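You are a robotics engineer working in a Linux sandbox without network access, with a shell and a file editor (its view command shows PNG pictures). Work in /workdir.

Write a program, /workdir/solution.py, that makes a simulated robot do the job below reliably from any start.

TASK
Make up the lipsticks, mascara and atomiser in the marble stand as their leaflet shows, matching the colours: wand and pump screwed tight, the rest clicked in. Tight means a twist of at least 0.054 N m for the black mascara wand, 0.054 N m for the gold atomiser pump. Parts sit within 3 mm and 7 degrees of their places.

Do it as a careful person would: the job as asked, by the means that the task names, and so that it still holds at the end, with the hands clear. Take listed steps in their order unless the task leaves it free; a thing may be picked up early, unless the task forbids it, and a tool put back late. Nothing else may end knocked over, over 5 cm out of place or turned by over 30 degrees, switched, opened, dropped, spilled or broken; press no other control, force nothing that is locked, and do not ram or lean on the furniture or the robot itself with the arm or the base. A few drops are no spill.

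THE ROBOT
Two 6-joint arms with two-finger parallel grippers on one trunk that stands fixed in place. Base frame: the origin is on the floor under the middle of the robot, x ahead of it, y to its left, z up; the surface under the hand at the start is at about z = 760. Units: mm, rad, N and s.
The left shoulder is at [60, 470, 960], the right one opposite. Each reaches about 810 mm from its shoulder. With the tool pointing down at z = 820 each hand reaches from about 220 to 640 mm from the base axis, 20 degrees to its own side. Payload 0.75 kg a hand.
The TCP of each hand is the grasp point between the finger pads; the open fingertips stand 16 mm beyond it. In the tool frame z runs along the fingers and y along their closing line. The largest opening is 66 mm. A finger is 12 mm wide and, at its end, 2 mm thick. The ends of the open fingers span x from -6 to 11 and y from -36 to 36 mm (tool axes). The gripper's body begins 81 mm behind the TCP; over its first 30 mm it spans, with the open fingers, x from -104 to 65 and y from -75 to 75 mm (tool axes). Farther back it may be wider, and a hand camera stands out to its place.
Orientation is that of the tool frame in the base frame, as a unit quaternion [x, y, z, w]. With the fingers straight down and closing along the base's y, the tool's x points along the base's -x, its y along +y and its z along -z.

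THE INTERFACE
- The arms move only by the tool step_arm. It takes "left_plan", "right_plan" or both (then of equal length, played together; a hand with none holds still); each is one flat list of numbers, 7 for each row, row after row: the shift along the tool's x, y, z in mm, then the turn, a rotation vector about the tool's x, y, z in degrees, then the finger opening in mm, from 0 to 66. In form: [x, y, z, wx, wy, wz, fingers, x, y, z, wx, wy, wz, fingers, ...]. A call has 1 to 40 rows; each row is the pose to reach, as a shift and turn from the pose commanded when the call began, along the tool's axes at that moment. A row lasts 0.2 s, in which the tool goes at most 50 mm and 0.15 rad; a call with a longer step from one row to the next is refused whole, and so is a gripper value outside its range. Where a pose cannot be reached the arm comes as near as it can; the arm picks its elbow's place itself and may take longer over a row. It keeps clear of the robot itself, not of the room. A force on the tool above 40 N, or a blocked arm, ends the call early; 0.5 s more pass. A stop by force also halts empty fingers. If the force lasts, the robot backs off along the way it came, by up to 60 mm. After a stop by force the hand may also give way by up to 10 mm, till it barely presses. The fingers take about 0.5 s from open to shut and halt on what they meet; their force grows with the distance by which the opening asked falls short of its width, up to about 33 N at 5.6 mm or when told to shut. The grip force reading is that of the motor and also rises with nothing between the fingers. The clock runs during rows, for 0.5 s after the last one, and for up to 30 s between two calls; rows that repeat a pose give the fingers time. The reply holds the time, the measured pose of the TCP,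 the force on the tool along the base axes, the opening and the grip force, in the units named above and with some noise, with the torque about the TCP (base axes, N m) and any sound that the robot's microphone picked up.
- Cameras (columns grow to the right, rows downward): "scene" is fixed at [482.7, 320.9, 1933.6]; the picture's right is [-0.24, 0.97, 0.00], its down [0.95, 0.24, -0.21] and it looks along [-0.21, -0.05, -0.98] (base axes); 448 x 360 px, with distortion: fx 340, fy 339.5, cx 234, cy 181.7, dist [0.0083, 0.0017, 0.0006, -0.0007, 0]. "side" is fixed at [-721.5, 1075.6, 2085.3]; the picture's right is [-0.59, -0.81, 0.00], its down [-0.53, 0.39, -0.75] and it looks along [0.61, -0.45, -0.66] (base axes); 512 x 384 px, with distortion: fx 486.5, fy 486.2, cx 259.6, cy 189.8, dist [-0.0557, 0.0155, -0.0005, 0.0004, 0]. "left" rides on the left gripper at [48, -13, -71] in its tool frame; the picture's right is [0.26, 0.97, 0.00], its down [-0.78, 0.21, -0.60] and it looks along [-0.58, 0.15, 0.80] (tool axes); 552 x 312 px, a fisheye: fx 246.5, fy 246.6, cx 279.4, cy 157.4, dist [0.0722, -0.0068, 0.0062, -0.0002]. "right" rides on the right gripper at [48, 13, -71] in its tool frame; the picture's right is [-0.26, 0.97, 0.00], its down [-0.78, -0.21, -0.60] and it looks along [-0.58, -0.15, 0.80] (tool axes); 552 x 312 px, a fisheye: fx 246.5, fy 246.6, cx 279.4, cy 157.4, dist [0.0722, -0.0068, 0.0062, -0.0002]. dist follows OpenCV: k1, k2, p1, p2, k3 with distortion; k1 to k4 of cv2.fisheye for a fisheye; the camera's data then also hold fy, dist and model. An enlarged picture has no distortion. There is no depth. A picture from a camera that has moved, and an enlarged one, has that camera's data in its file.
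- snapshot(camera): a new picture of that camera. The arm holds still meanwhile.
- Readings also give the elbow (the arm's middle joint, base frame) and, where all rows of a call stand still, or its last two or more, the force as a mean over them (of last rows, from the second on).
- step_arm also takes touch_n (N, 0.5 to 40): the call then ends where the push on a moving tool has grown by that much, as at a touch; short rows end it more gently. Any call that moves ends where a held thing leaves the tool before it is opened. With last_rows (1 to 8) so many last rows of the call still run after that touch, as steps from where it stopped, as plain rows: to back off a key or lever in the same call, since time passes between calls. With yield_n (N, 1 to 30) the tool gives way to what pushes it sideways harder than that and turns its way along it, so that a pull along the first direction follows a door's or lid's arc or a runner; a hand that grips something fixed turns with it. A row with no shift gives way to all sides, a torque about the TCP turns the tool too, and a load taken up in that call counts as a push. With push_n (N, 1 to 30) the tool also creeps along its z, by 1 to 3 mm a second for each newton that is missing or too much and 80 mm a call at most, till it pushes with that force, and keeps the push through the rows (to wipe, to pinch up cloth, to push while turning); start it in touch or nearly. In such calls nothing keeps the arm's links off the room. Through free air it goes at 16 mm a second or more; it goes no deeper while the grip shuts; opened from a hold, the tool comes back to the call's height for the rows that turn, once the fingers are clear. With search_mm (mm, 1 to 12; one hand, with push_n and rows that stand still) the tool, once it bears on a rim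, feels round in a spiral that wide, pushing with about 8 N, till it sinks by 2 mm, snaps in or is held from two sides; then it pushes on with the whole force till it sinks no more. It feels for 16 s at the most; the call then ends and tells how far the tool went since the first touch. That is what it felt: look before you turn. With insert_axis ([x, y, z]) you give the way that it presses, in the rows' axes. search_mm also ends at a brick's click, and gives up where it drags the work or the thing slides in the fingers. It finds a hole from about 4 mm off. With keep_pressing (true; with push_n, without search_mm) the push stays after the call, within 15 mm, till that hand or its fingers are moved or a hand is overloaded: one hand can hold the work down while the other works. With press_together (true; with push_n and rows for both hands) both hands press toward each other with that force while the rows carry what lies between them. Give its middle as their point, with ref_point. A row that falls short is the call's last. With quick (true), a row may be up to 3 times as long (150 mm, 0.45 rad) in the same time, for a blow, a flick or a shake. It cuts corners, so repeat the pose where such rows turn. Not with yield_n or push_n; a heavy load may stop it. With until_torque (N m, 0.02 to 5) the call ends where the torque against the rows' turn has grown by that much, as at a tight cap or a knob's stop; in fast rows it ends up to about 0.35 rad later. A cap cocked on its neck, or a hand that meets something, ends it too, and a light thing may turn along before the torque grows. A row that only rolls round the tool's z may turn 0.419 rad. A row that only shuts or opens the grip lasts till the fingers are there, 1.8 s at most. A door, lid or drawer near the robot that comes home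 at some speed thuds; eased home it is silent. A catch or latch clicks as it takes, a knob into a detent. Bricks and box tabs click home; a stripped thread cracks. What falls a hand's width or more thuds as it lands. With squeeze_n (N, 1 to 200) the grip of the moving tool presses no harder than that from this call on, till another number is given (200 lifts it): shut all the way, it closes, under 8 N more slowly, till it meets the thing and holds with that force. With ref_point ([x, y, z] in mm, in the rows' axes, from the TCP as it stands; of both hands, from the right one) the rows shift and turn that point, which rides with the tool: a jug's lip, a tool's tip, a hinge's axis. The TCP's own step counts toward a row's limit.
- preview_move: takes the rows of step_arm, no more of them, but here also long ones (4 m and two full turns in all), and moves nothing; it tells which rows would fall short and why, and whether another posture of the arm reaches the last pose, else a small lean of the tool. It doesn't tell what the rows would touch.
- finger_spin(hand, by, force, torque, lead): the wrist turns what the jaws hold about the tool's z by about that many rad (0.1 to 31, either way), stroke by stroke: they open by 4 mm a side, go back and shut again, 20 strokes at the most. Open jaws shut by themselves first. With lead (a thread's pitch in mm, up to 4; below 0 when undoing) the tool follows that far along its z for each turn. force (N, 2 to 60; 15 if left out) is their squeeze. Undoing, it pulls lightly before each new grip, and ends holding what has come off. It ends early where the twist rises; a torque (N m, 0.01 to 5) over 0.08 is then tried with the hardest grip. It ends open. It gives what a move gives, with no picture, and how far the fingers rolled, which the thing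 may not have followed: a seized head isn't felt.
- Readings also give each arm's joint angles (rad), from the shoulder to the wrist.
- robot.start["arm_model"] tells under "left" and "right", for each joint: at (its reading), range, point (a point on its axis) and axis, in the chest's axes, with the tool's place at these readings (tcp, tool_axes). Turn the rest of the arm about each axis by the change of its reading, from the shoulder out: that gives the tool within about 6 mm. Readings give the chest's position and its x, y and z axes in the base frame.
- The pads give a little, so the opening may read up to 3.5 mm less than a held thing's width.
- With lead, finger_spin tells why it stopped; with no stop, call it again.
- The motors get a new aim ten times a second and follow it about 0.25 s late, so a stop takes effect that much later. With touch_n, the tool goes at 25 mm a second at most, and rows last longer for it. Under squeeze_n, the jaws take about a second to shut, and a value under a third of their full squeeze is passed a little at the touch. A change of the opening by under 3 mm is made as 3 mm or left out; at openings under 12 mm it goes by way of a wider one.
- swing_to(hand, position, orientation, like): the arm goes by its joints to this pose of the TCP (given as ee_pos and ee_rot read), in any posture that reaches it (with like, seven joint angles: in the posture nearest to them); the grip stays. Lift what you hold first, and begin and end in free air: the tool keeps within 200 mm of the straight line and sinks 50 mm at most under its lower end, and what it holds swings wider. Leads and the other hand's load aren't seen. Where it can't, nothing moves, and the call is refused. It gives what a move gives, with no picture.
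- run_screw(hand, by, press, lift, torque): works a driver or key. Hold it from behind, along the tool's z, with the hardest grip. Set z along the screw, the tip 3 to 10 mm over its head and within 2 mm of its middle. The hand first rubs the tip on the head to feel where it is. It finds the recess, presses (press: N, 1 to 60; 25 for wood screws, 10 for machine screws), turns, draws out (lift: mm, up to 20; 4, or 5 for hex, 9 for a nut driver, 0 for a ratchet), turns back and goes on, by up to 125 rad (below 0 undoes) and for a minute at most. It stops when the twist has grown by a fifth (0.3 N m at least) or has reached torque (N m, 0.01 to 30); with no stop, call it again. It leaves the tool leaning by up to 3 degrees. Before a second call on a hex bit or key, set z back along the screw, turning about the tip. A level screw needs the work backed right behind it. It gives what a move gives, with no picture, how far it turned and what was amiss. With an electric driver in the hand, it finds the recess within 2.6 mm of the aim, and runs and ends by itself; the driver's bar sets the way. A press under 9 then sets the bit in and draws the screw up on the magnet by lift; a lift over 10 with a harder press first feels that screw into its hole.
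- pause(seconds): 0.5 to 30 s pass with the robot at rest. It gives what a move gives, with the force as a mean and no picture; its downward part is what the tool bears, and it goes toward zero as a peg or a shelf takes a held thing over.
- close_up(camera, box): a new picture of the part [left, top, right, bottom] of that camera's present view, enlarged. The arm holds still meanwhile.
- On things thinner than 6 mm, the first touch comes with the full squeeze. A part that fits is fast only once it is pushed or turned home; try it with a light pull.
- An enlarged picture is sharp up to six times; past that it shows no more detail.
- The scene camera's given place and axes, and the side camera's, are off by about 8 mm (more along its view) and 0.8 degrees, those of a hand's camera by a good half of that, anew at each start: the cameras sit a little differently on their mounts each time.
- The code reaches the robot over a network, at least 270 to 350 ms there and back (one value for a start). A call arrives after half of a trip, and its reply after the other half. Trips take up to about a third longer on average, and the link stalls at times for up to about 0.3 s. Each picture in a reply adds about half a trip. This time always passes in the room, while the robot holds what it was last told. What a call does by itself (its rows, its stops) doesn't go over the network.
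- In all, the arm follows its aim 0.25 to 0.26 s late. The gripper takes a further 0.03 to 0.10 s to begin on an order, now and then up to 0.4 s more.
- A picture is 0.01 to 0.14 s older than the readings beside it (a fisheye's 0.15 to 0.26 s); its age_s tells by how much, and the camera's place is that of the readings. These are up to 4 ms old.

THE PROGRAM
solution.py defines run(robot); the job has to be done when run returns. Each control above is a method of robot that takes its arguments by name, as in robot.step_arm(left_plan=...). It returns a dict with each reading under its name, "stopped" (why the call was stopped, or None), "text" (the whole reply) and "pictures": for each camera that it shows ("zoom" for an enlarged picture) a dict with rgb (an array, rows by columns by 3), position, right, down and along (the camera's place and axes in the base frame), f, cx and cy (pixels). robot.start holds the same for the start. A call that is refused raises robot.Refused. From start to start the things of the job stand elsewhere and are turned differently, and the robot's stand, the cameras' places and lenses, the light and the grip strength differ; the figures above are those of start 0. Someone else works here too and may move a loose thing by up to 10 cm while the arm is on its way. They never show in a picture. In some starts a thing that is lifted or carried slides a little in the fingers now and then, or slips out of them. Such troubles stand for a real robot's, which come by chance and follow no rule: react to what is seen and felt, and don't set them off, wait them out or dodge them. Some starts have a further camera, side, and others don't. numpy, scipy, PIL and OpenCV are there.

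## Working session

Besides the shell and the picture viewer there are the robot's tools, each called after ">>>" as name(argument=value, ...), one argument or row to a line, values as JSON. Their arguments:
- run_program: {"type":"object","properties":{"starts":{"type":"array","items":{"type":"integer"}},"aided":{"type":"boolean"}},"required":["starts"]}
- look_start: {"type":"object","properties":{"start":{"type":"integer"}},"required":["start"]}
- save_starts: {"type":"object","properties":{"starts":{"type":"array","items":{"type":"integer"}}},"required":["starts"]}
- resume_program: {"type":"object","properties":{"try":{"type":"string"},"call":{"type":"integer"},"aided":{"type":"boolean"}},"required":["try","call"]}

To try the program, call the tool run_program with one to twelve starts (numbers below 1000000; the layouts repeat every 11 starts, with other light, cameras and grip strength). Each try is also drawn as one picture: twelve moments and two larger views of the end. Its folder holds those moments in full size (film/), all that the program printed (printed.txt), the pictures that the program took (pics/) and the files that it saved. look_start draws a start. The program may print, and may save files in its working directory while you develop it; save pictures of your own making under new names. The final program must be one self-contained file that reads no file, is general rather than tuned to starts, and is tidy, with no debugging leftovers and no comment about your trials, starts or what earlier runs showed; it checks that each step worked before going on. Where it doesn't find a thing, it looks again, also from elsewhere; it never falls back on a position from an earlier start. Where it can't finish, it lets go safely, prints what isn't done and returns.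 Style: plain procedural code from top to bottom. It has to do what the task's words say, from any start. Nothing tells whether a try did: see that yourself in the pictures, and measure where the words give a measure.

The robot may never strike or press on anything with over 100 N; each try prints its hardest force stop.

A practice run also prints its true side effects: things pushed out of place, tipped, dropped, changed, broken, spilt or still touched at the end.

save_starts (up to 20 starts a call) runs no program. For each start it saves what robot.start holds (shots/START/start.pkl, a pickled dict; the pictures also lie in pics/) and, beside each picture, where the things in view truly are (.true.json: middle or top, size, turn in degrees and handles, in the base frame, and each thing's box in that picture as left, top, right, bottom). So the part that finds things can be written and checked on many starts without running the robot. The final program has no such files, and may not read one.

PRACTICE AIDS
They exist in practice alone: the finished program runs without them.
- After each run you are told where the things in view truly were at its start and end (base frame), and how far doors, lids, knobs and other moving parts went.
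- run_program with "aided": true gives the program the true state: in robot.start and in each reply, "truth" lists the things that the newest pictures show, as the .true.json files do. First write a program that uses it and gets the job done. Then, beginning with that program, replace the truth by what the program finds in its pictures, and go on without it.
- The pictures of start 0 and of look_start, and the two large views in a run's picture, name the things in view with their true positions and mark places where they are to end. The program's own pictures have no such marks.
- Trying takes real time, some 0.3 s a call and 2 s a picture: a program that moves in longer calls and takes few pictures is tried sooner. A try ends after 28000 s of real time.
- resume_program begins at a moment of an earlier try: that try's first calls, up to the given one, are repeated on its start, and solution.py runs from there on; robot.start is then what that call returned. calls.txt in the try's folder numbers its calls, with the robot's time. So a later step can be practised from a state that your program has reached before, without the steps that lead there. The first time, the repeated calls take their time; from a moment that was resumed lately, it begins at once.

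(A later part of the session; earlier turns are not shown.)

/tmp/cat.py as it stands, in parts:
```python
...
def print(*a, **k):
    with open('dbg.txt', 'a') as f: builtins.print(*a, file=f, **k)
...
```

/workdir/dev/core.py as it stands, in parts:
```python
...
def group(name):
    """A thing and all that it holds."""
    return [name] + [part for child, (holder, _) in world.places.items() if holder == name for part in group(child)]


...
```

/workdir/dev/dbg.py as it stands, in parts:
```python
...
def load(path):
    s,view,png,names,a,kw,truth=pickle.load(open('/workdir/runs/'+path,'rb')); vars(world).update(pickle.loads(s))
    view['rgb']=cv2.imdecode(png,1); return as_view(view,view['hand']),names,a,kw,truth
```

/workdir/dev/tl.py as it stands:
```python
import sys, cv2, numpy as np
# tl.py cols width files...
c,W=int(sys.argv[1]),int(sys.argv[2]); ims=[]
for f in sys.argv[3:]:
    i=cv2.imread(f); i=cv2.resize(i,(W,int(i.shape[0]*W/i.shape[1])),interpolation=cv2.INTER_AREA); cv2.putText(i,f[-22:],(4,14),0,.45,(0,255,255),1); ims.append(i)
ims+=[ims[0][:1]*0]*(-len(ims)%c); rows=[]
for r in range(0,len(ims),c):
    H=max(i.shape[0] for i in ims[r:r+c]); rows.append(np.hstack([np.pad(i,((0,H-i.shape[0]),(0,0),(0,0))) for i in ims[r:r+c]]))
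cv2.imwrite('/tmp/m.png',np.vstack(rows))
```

View /tmp/m.png

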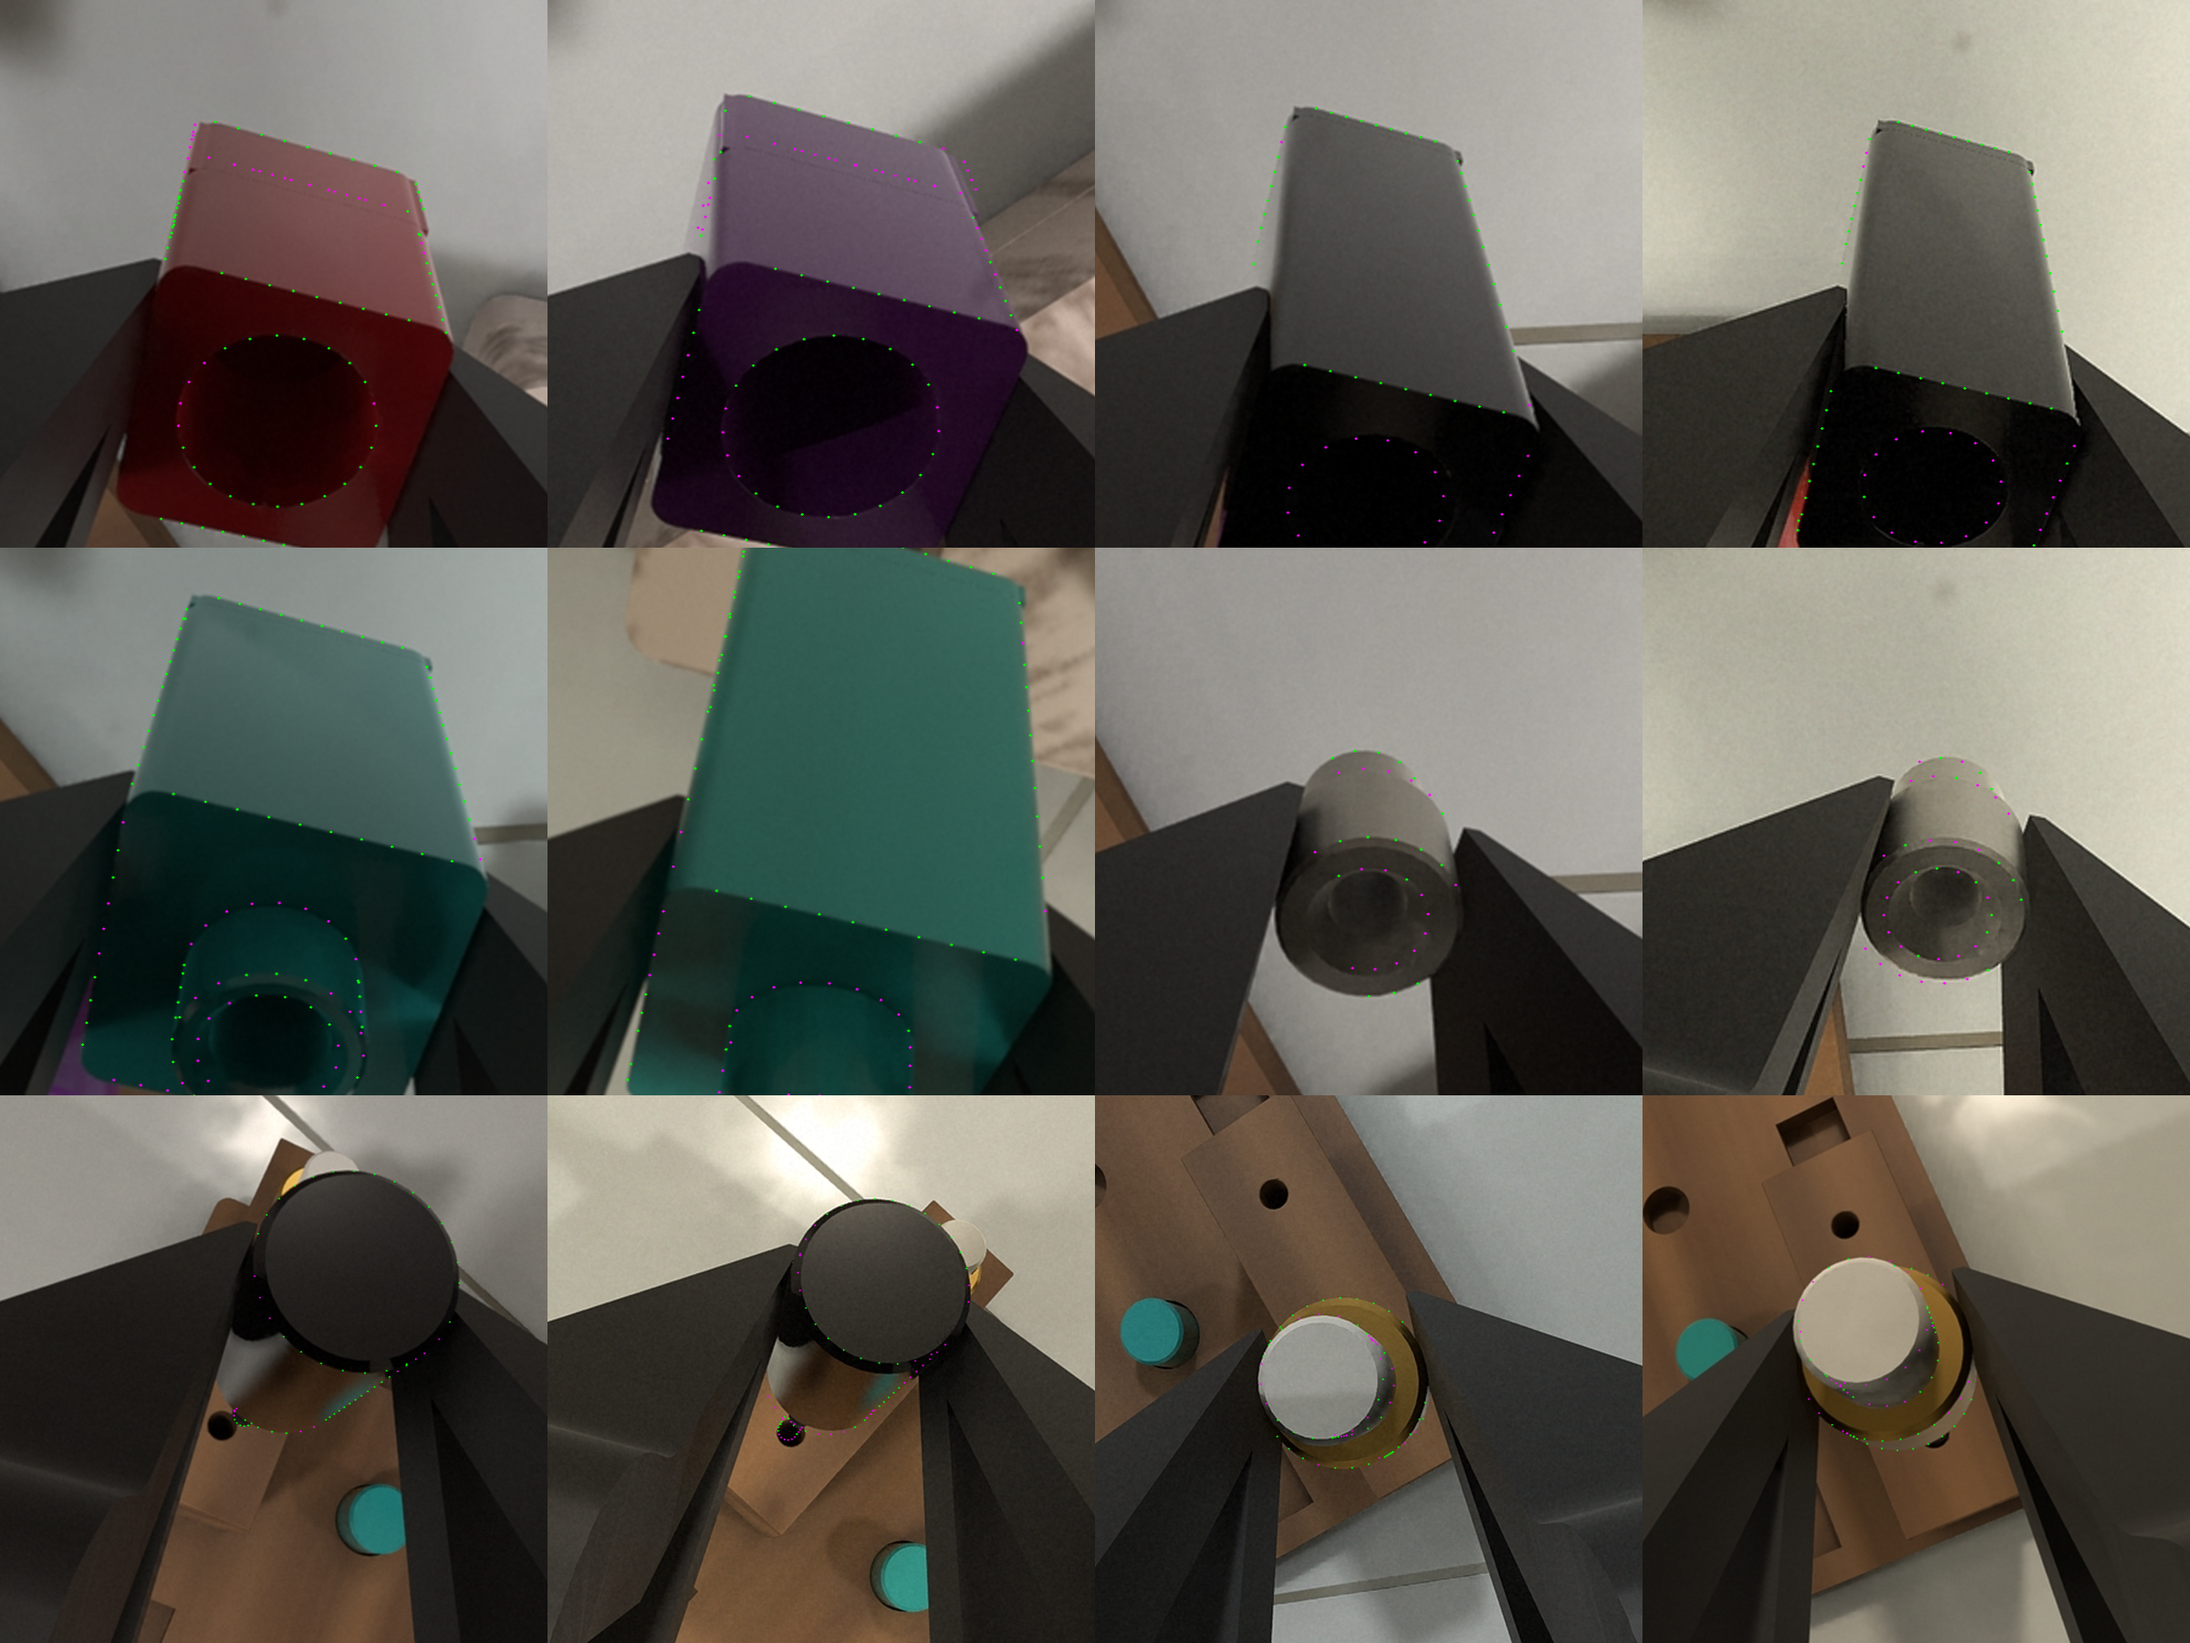

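```bash
cd /workdir/runs/040_start107; ls pics/*.png | tail -48 | tr '\n' ' '; sed -n 815,826p calls.txt | tr '\n' ';'; ls film
```

```text
pics/668_right.png pics/669_zoom.png pics/671_zoom.png pics/672_zoom.png pics/685_zoom.png pics/686_zoom.png pics/690_left.png pics/692_left.png pics/694_left.png pics/773_zoom.png pics/779_right.png pics/781_right.png pics/783_right.png pics/788_zoom.png pics/791_zoom.png pics/792_right.png pics/794_right.png pics/796_left.png pics/797_zoom.png pics/799_zoom.png pics/800_zoom.png pics/815_zoom.png pics/816_zoom.png pics/828_zoom.png pics/829_zoom.png pics/834_right.png pics/836_right.png pics/838_right.png pics/846_zoom.png pics/848_zoom.png pics/849_right.png pics/851_right.png pics/853_left.png pics/854_zoom.png pics/856_zoom.png pics/857_zoom.png pics/866_zoom.png pics/867_zoom.png pics/878_zoom.png pics/879_zoom.png pics/885_left.png pics/887_left.png pics/889_left.png pics/912_right.png pics/915_left.png pics/917_left.png pics/919_left.png pics/921_left.png 815 1471.3 s close_up;816 1476.9 s step_arm;817 1481.5 s step_arm;818 1483.4 s step_arm;819 1488.3 s step_arm;820 1490.2 s step_arm;821 1490.6 s snapshot;822 1492.2 s step_arm;823 1492.6 s snapshot;824 1494.4 s step_arm;825 1494.9 s snapshot;826 1497.3 s step_arm;00_0s.png
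01_52s.png
02_101s.png
03_162s.png
04_255s.png
05_397s.png
06_645s.png
07_795s.png
08_996s.png
09_1230s.png
10_1516s.png
11_1843s.png
```

```bash
cd /workdir/runs/040_start107/pics; python3 /workdir/dev/tl.py 3 552 828_zoom.png 829_zoom.png 846_zoom.png 854_zoom.png 857_zoom.png 866_zoom.png 867_zoom.png 878_zoom.png 879_zoom.png 887_left.png 889_left.png 921_left.png; ls *.png | tail -12; grep -c . ../calls.txt
```

```text
866_zoom.png
867_zoom.png
878_zoom.png
879_zoom.png
885_left.png
887_left.png
889_left.png
912_right.png
915_left.png
917_left.png
919_left.png
921_left.png
1033
```

View /tmp/m.png

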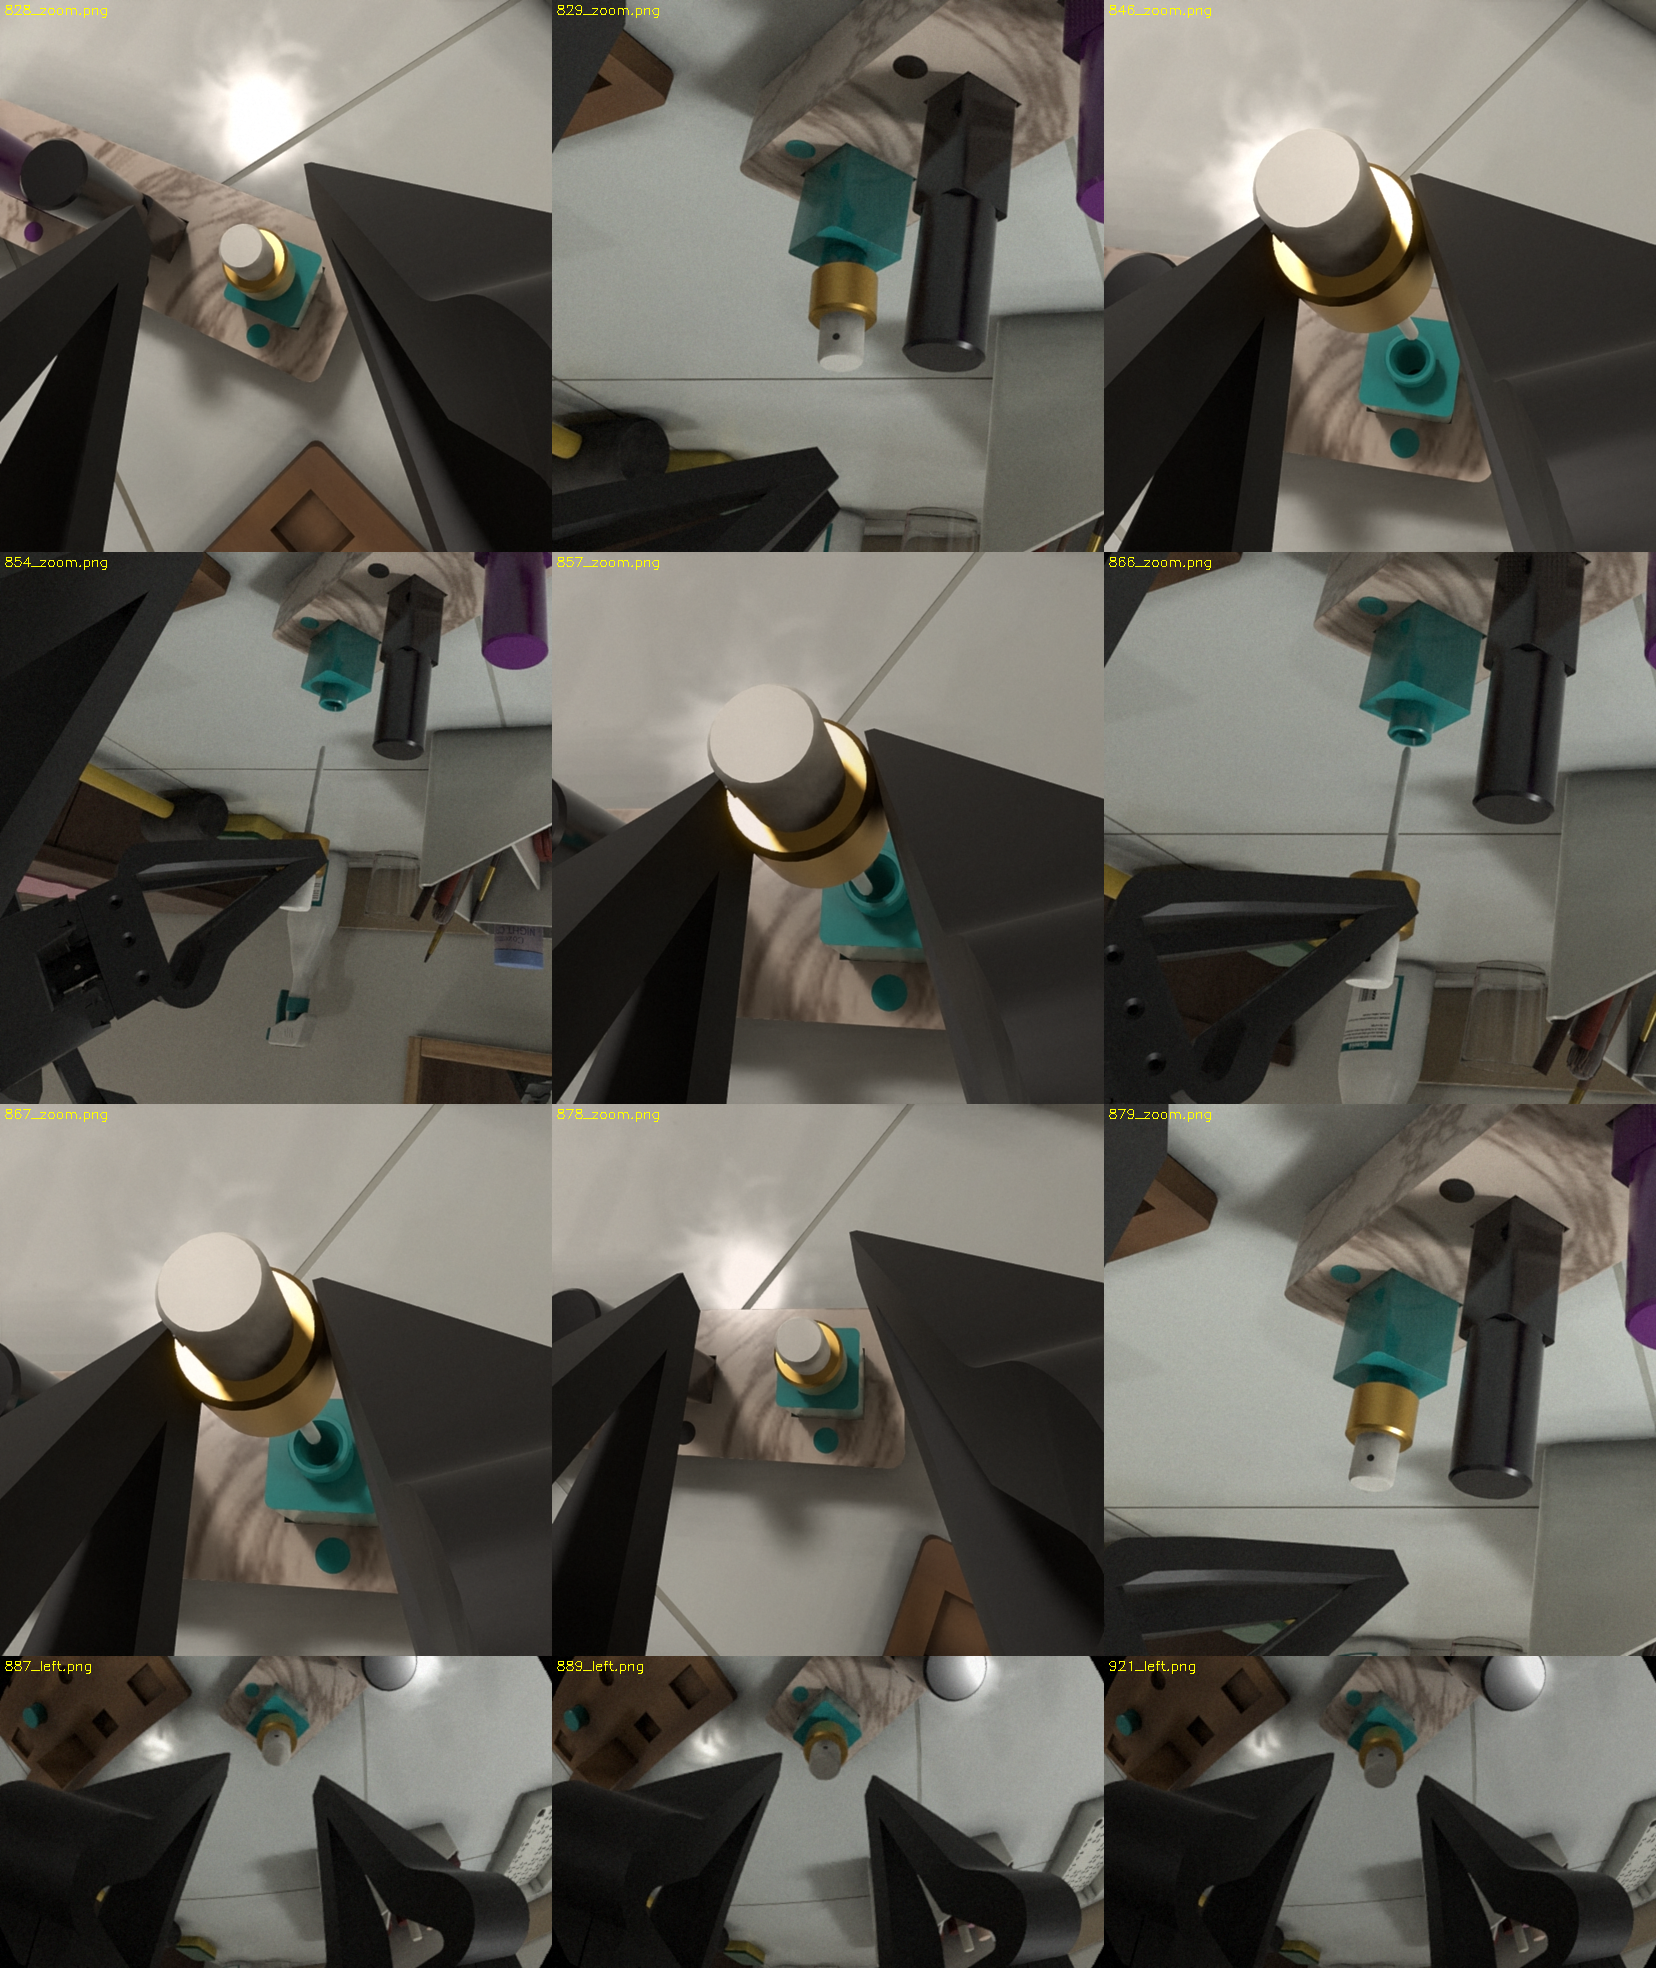

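```bash
cd /workdir; cat > solution.py <<'EOF'
import numpy as np
def show(tag, r):
    print(tag, r.get('left_ee_pos'), r.get('left_finger_gap'), r.get('left_gripper_force'), r.get('left_ft_force'), r.get('left_ft_torque'), r.get('left_joint angles'), r.get('stopped'),
          [(t['name'][-5:], t['centre'], t['yaw'], t['tilt']) for t in r.get('truth', []) or [] if 'flask' in t['name'] or 'pump' in t['name']])
def run(robot):
    show('start', robot.start)
    robot.close_up(camera='left', box=[170, 40, 390, 260])
    for k in range(6):
        show(k, robot.step_arm(left_plan=[0, 0, 0, 0, 0, 11.46, 35]))
        robot.close_up(camera='left', box=[170, 40, 390, 260])
    for k in range(8):
        show(-k, robot.step_arm(left_plan=[0, 0, 0, 0, 0, -13, 35]))
        robot.close_up(camera='left', box=[170, 40, 390, 260])
EOF
```

```text
(no output)
```

>>> resume_program(
  try="040_start107",
  call=831,
  aided=true,
)

```text
start 107: the program ran to its end; ended at 1532 s after 29 calls; force stops 0; side effects: ts bottle is still touched; ts tube is still touched; ts wand is still touched; picture: runs/041_start107/film.png
truly, at the start (base frame, mm): marble stand middle [482.0, 173.0, 777.0], turned -66.0 degrees; red lipstick case middle [347.0, -117.0, 784.0], turned -87.0 degrees; purple lipstick case middle [456.0, 5.0, 784.0], turned -87.0 degrees; black mascara barrel middle [460.0, -52.0, 795.0], turned -87.0 degrees; teal atomiser flask middle [408.0, -172.0, 796.0], turned -87.0 degrees; red lipstick refill middle [402.0, -56.0, 795.0], turned -87.0 degrees; purple lipstick refill middle [344.0, -59.0, 795.0], turned -87.0 degrees; red lipstick cover middle [340.0, -1.0, 786.0], turned -87.0 degrees; purple lipstick cover middle [398.0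, 2.0, 786.0], turned -87.0 degrees; white mascara neck middle [350.0, -175.0, 775.0], turned -87.0 degrees; black mascara wand middle [463.0, -110.0, 825.0], turned -87.0 degrees; gold atomiser pump middle [466.0, -168.0, 820.0], turned -87.0 degrees; teal atomiser cover middle [405.0, -114.0, 776.0], turned -87.0 degrees; refill block middle [405.0, -85.0, 794.0], turned -87.0 degrees; eye pencil middle [719.0, 82.0, 835.0], turned -89.0 degrees; slim lipstick cap middle [736.0, 157.0, 828.0], turned 170.0 degrees
truly, at the end (base frame, mm): marble stand middle [492.0, 161.0, 778.0], turned -62.0 degrees; red lipstick case middle [449.0, 241.0, 792.0], turned 28.0 degrees; purple lipstick case middle [477.0, 188.0, 792.0], turned 28.0 degrees; black mascara barrel middle [502.0, 134.0, 804.0], turned 28.0 degrees; teal atomiser flask middle [535.0, 81.0, 806.0], turned -62.0 degrees; red lipstick refill middle [448.0, 241.0, 819.0], turned -5.0 degrees; purple lipstick refill middle [476.0, 188.0, 819.0], turned -2.0 degrees; red lipstick cover middle [447.0, 240.0, 833.0], turned 5.0 degrees; purple lipstick cover middle [476.0, 187.0, 833.0], turned -71.0 degrees; white mascara neck middle [497.0, 133.0, 836.0], turned 29.0 degrees; black mascara wand middle [497.0, 133.0, 831.0], turned -101.0 degrees; gold atomiser pump middle [536.0, 80.0, 826.0], turned -112.0 degrees; teal atomiser cover middle [404.0, -114.0, 776.0], turned -86.0 degrees; eye pencil middle [719.0, 82.0, 835.0], turned -89.0 degrees; refill block middle [404.0, -85.0, 794.0], turned -86.0 degrees; slim lipstick cap middle [736.0, 157.0, 828.0], turned 170.0 degrees
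 0.02, 0.09] [0.698, 1.023, 0.0, 0.639, -0.031, 1.447, -0.583] None [('flask', [518.0, 91.0, 803.0], -66.0, 0), (' pump', [518.0, 91.0, 823.0], -116.0, 0)]
3 [518.6, 94.0, 839.5] 35.0 0.1 [4.5, -4.0, -0.8] [0.01, 0.06, 0.1] [0.698, 1.023, 0.0, 0.637, -0.033, 1.447, -0.785] None [('flask', [518.0, 91.0, 803.0], -66.0, 0), (' pump', [518.0, 91.0, 823.0], -116.0, 0)]
4 [517.7, 94.6, 836.2] 35.0 0.7 [12.3, -10.8, -1.1] [0.04, 0.08, 0.09] [0.698, 1.019, 0.0, 0.653, -0.031, 1.435, -0.981] None [('flask', [518.0, 91.0, 803.0], -67.0, 1), (' pump', [518.0, 91.0, 823.0], -118.0, 1)]
5 [518.6, 96.4, 837.8] 35.0 0.1 [-4.2, 4.1, -2.0] [-0.01, -0.04, 0.03] [0.695, 1.021, 0.0, 0.644, -0.033, 1.447, -1.183] None [('flask', [518.0, 90.0, 804.0], -67.0, 3), (' pump', [517.0, 89.0, 823.0], -117.0, 3)]
0 [519.9, 98.9, 838.5] 35.6 1.8 [4.6, -2.5, -1.6] [0.02, -0.1, -0.19] [0.691, 1.019, 0.0, 0.646, -0.035, 1.45, -0.977] None [('flask', [518.0, 90.0, 804.0], -66.0, 4), (' pump', [519.0, 89.0, 823.0], -116.0, 4)]
-1 [520.1, 102.7, 838.2] 35.6 2.5 [6.0, -3.0, 3.9] [0.08, 0.08, -0.25] [0.686, 1.018, 0.0, 0.651, -0.037, 1.457, -0.754] None [('flask', [518.0, 90.0, 804.0], -66.0, 4), (' pump', [519.0, 89.0, 823.0], -116.0, 4)]
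-2 [519.8, 105.1, 838.4] 35.6 1.6 [5.5, -2.1, 4.1] [0.06, 0.18, -0.26] [0.684, 1.014, 0.0, 0.656, -0.038, 1.461, -0.529] None [('flask', [520.0, 89.0, 804.0], -66.0, 4), (' pump', [520.0, 88.0, 823.0], -116.0, 4)]
-3 [519.2, 106.6, 838.7] 35.0 0.6 [3.1, 1.0, 5.2] [0.08, 0.27, -0.3] [0.682, 1.007, 0.0, 0.668, -0.04, 1.457, -0.304] None [('flask', [521.0, 87.0, 804.0], -66.0, 4), (' pump', [522.0, 86.0, 823.0], -116.0, 4)]
-4 [520.4, 105.1, 838.9] 34.7 0.0 [0.0, 1.4, 1.3] [0.08, 0.03, -0.23] [0.682, 1.007, 0.0, 0.668, -0.038, 1.447, -0.075] None [('flask', [526.0, 83.0, 804.0], -65.0, 4), (' pump', [527.0, 82.0, 823.0], -115.0, 4)]
-5 [518.6, 105.5, 839.1] 34.4 0.0 [-9.0, 9.6, -0.4] [0.01, -0.04, -0.22] [0.682, 1.005, 0.0, 0.67, -0.035, 1.456, 0.159] None [('flask', [528.0, 82.0, 804.0], -64.0, 4), (' pump', [529.0, 81.0, 823.0], -114.0, 4)]
-6 [517.1, 105.1, 839.4] 34.4 0.1 [-5.7, 6.1, 5.4] [-0.01, 0.16, -0.46] [0.686, 1.005, 0.0, 0.67, -0.033, 1.459, 0.372] None [('flask', [530.0, 81.0, 804.0], -64.0, 4), (' pump', [531.0, 80.0, 824.0], -114.0, 4)]
-7 [517.8, 105.2, 842.1] 35.3 1.1 [-7.0, 11.0, 5.9] [0.49, 0.97, -1.39] [0.686, 1.004, 0.0, 0.665, -0.038, 1.463, 0.572] None [('flask', [535.0, 81.0, 806.0], -62.0, 4), (' pump', [536.0, 80.0, 825.0], -112.0, 4)]
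```

```bash
cd /workdir; cp old/final_040.py solution.py; cat runs/041_start107/printed.txt | cut -c1-260 | head -8; cd runs/041_start107/pics; ls; python3 /workdir/dev/tl.py 4 480 $(ls *zoom.png | head -12)
```

```text
start [518.6, 93.1, 841.9] 35.0 0.0 [-0.8, 1.0, -1.1] [-0.03, -0.11, 0.06] [0.698, 1.025, 0.0, 0.623, -0.031, 1.459, 0.005] None [('flask', [518.0, 91.0, 803.0], -66.0, 0), (' pump', [518.0, 91.0, 823.0], -116.0, 0)]
0 [518.2, 93.3, 838.5] 35.0 0.0 [11.6, -9.7, 0.0] [0.11, 0.05, 0.08] [0.698, 1.023, 0.0, 0.641, -0.03, 1.442, -0.187] None [('flask', [518.0, 91.0, 803.0], -66.0, 0), (' pump', [518.0, 91.0, 823.0], -116.0, 0)]
1 [517.9, 93.8, 838.2] 35.0 0.1 [10.6, -9.7, -1.7] [0.05, 0.06, 0.07] [0.698, 1.023, 0.0, 0.642, -0.031, 1.443, -0.386] None [('flask', [518.0, 91.0, 803.0], -66.0, 0), (' pump', [518.0, 91.0, 823.0], -116.0, 0)]
2 [518.3, 93.9, 839.1] 35.0 0.0 [2.0, -2.0, -1.6] [-0.03, 0.02, 0.09] [0.698, 1.023, 0.0, 0.639, -0.031, 1.447, -0.583] None [('flask', [518.0, 91.0, 803.0], -66.0, 0), (' pump', [518.0, 91.0, 823.0], -116.0, 0)]
3 [518.6, 94.0, 839.5] 35.0 0.1 [4.5, -4.0, -0.8] [0.01, 0.06, 0.1] [0.698, 1.023, 0.0, 0.637, -0.033, 1.447, -0.785] None [('flask', [518.0, 91.0, 803.0], -66.0, 0), (' pump', [518.0, 91.0, 823.0], -116.0, 0)]
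4 [517.7, 94.6, 836.2] 35.0 0.7 [12.3, -10.8, -1.1] [0.04, 0.08, 0.09] [0.698, 1.019, 0.0, 0.653, -0.031, 1.435, -0.981] None [('flask', [518.0, 91.0, 803.0], -67.0, 1), (' pump', [518.0, 91.0, 823.0], -118.0, 1)]
5 [518.6, 96.4, 837.8] 35.0 0.1 [-4.2, 4.1, -2.0] [-0.01, -0.04, 0.03] [0.695, 1.021, 0.0, 0.644, -0.033, 1.447, -1.183] None [('flask', [518.0, 90.0, 804.0], -67.0, 3), (' pump', [517.0, 89.0, 823.0], -117.0, 3)]
0 [519.9, 98.9, 838.5] 35.6 1.8 [4.6, -2.5, -1.6] [0.02, -0.1, -0.19] [0.691, 1.019, 0.0, 0.646, -0.035, 1.45, -0.977] None [('flask', [518.0, 90.0, 804.0], -66.0, 4), (' pump', [519.0, 89.0, 823.0], -116.0, 4)]
897_zoom.json
897_zoom.png
899_zoom.json
899_zoom.png
901_zoom.json
901_zoom.png
903_zoom.json
903_zoom.png
905_zoom.json
905_zoom.png
908_zoom.json
908_zoom.png
910_zoom.json
910_zoom.png
912_zoom.json
912_zoom.png
914_zoom.json
914_zoom.png
916_zoom.json
916_zoom.png
918_zoom.json
918_zoom.png
920_zoom.json
920_zoom.png
922_zoom.json
922_zoom.png
924_zoom.json
924_zoom.png
926_zoom.json
926_zoom.png
```

View /tmp/m.png

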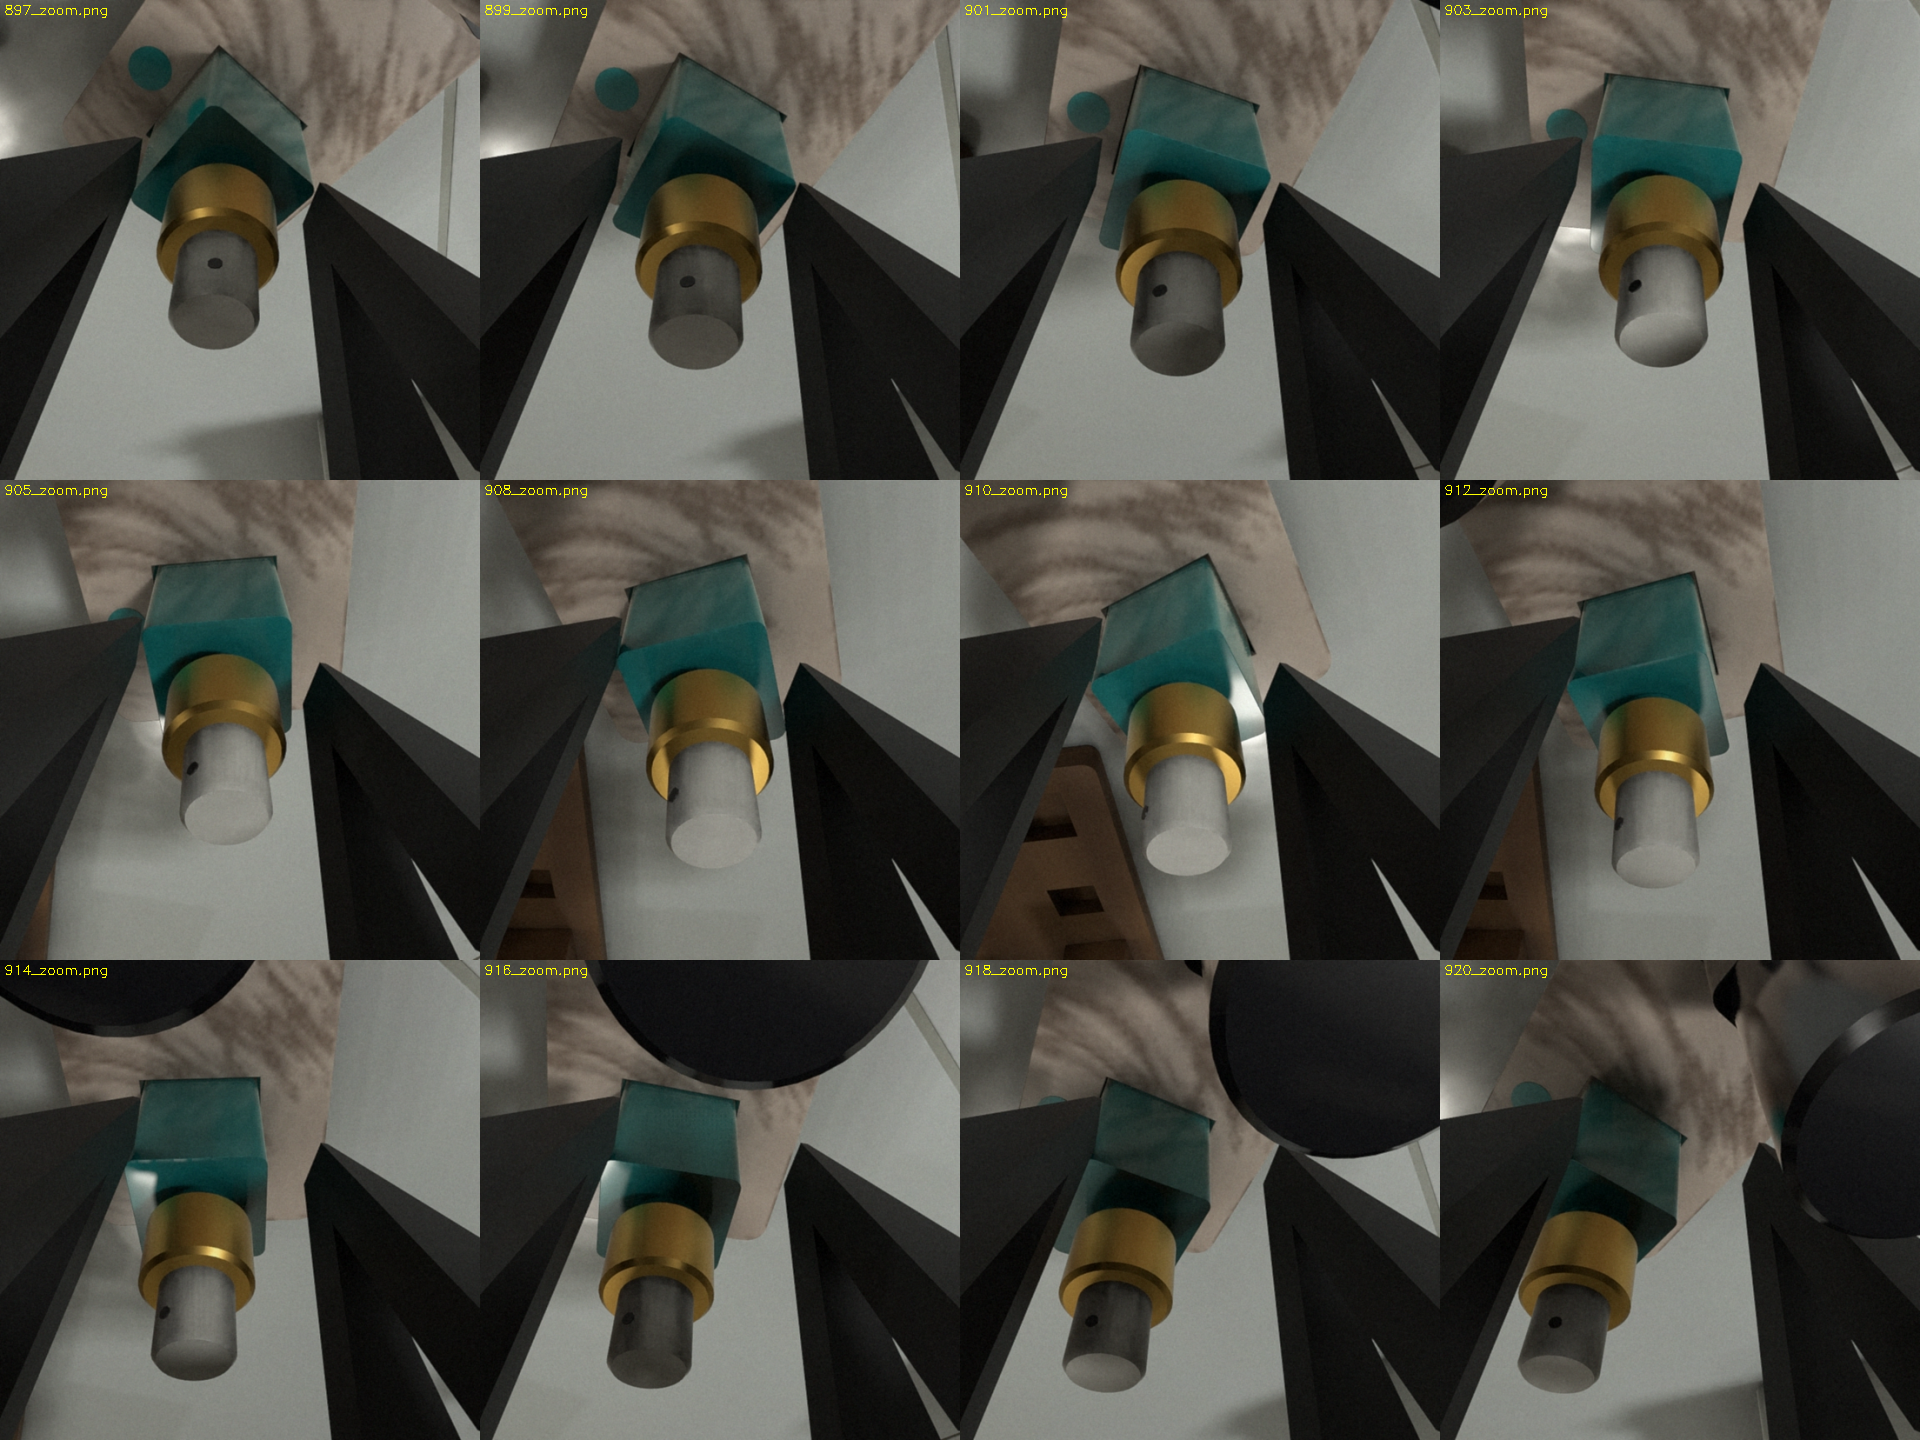

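```bash
cd /workdir/dev; cat > t33.py <<'EOF'
import pickle,re,glob,sys,numpy as np
np.set_printoptions(suppress=True,precision=1,linewidth=250)
for run in sorted(sum([glob.glob('/workdir/runs/'+p) for p in sys.argv[1:]],[])):
  try: log=pickle.load(open(run+'/log.pkl','rb'))
  except Exception: continue
  for name in ('pump',):
    for m in re.finditer(r'== MARK round %s call (\d+)'%name,open(run+'/dbg.txt').read()):
        n0=int(m.group(1)); P=[];E=[];T=[]
        for n,k,kw,r in log:
            if n>=n0:
                if k!='step_arm' or (n>n0 and np.abs(kw['left_plan'][-7:-4]).max()>0): break
                P.append(r['left_ee_pos']);E.append(r['left_joint angles'][3]); T+=[t['tilt'] for t in r.get('truth',[]) or [] if 'flask' in t['name']]
        P=np.array(P)-P[0]
        print(run[-11:],name,len(P),'elbow',E[0],'dz min/med/max',np.percentile(P[:,2],[0,10,50,100]),'side max',np.linalg.norm(P[:,:2],axis=1).max().round(1),'tilt',max(T))
EOF
python3 t33.py '037_*' '038_*' '039_*' | sort -k5 -n
```

```text
037_start52 pump 67 elbow 0.623 dz min/med/max [-4.2 -3.   0.2  3.1] side max 2.4 tilt 4
038_start63 pump 66 elbow 0.651 dz min/med/max [-2.3  0.1  3.2  6.6] side max 5.6 tilt 6
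039_start74 pump 71 elbow 0.66 dz min/med/max [-0.4  0.9  3.2  6.2] side max 4.9 tilt 5
038_start63 pump 9 elbow 0.689 dz min/med/max [-2.2 -2.  -1.4  1.2] side max 3.8 tilt 1
039_start70 pump 71 elbow 0.866 dz min/med/max [-1.   0.4  1.2  3.6] side max 1.8 tilt 1
038_start59 pump 64 elbow 0.867 dz min/med/max [-0.4  0.5  3.4  5. ] side max 2.8 tilt 2
037_start45 pump 67 elbow 0.897 dz min/med/max [-2.3 -1.4 -0.1  1.4] side max 3.0 tilt 3
038_start56 pump 64 elbow 0.899 dz min/med/max [0.  0.9 1.9 2.6] side max 1.7 tilt 1
039_start67 pump 71 elbow 0.906 dz min/med/max [0.  0.7 1.9 3.1] side max 2.0 tilt 3
039_start68 pump 72 elbow 0.986 dz min/med/max [-1.2 -1.  -0.5  0.6] side max 1.6 tilt 2
037_start46 pump 68 elbow 0.995 dz min/med/max [-1.1 -0.5  0.   3.7] side max 5.2 tilt 7
038_start57 pump 68 elbow 1.004 dz min/med/max [0.  0.6 1.1 2. ] side max 3.0 tilt 2
038_start62 pump 66 elbow 1.005 dz min/med/max [0.  1.  3.3 5.1] side max 2.7 tilt 3
037_start39 pump 67 elbow 1.011 dz min/med/max [-0.2  0.2  1.1  3. ] side max 3.9 tilt 2
038_start58 pump 66 elbow 1.011 dz min/med/max [-0.1  0.1  0.4  1.2] side max 3.2 tilt 1
039_start69 pump 71 elbow 1.011 dz min/med/max [-1.4 -0.6  1.2  2.3] side max 2.5 tilt 2
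037_start47 pump 68 elbow 1.012 dz min/med/max [-0.1  0.4  1.4  3. ] side max 3.1 tilt 5
038_start58 pump 13 elbow 1.012 dz min/med/max [0.  0.  0.2 0.6] side max 1.1 tilt 0
039_start73 pump 70 elbow 1.012 dz min/med/max [-0.6 -0.3  0.1  1. ] side max 2.6 tilt 1
037_start50 pump 63 elbow 1.018 dz min/med/max [0.  0.6 1.7 3.4] side max 1.7 tilt 2
038_start61 pump 66 elbow 1.023 dz min/med/max [-0.1  0.8  2.   3.6] side max 1.9 tilt 1
037_start51 pump 68 elbow 1.025 dz min/med/max [0.  0.5 1.2 2.2] side max 1.5 tilt 1
039_start71 pump 71 elbow 1.042 dz min/med/max [-1.2 -0.8  1.2  2.5] side max 2.2 tilt 2
038_start60 pump 65 elbow 1.044 dz min/med/max [-0.7 -0.1  0.6  2.5] side max 3.1 tilt 5
039_start72 pump 71 elbow 1.068 dz min/med/max [-2.9 -0.4  2.   3.7] side max 1.7 tilt 2
039_start76 pump 75 elbow 1.136 dz min/med/max [-0.8 -0.3  1.8  3.2] side max 2.4 tilt 2
037_start54 pump 67 elbow 1.143 dz min/med/max [-0.2  1.   1.6  2.6] side max 5.8 tilt 4
038_start65 pump 67 elbow 1.145 dz min/med/max [0.  1.3 2.4 3.4] side max 1.7 tilt 2
038_start55 pump 66 elbow 1.203 dz min/med/max [-1.   0.1  1.3  2.9] side max 2.4 tilt 2
037_start44 pump 67 elbow 1.21 dz min/med/max [0.  0.7 2.  2.4] side max 2.5 tilt 2
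039_start66 pump 72 elbow 1.21 dz min/med/max [-0.9 -0.5  0.1  0.8] side max 1.9 tilt 3
039_start77 pump 71 elbow 1.211 dz min/med/max [0.  0.7 1.4 1.7] side max 2.6 tilt 1
038_start64 pump 64 elbow 1.333 dz min/med/max [-0.3  0.1  1.2  2. ] side max 1.6 tilt 2
037_start42 pump 13 elbow 1.346 dz min/med/max [-0.1  0.   0.6  1.8] side max 2.4 tilt 1
037_start42 pump 12 elbow 1.351 dz min/med/max [0.  0.1 0.4 2.2] side max 9.2 tilt 9
038_start42 pump 65 elbow 1.353 dz min/med/max [-0.1  0.3  1.1  1.5] side max 2.8 tilt 1
037_start42 pump 69 elbow 1.354 dz min/med/max [0.  0.4 0.7 4. ] side max 10.3 tilt 8
039_start75 pump 75 elbow 1.354 dz min/med/max [0.  0.5 1.1 1.7] side max 1.6 tilt 2
```

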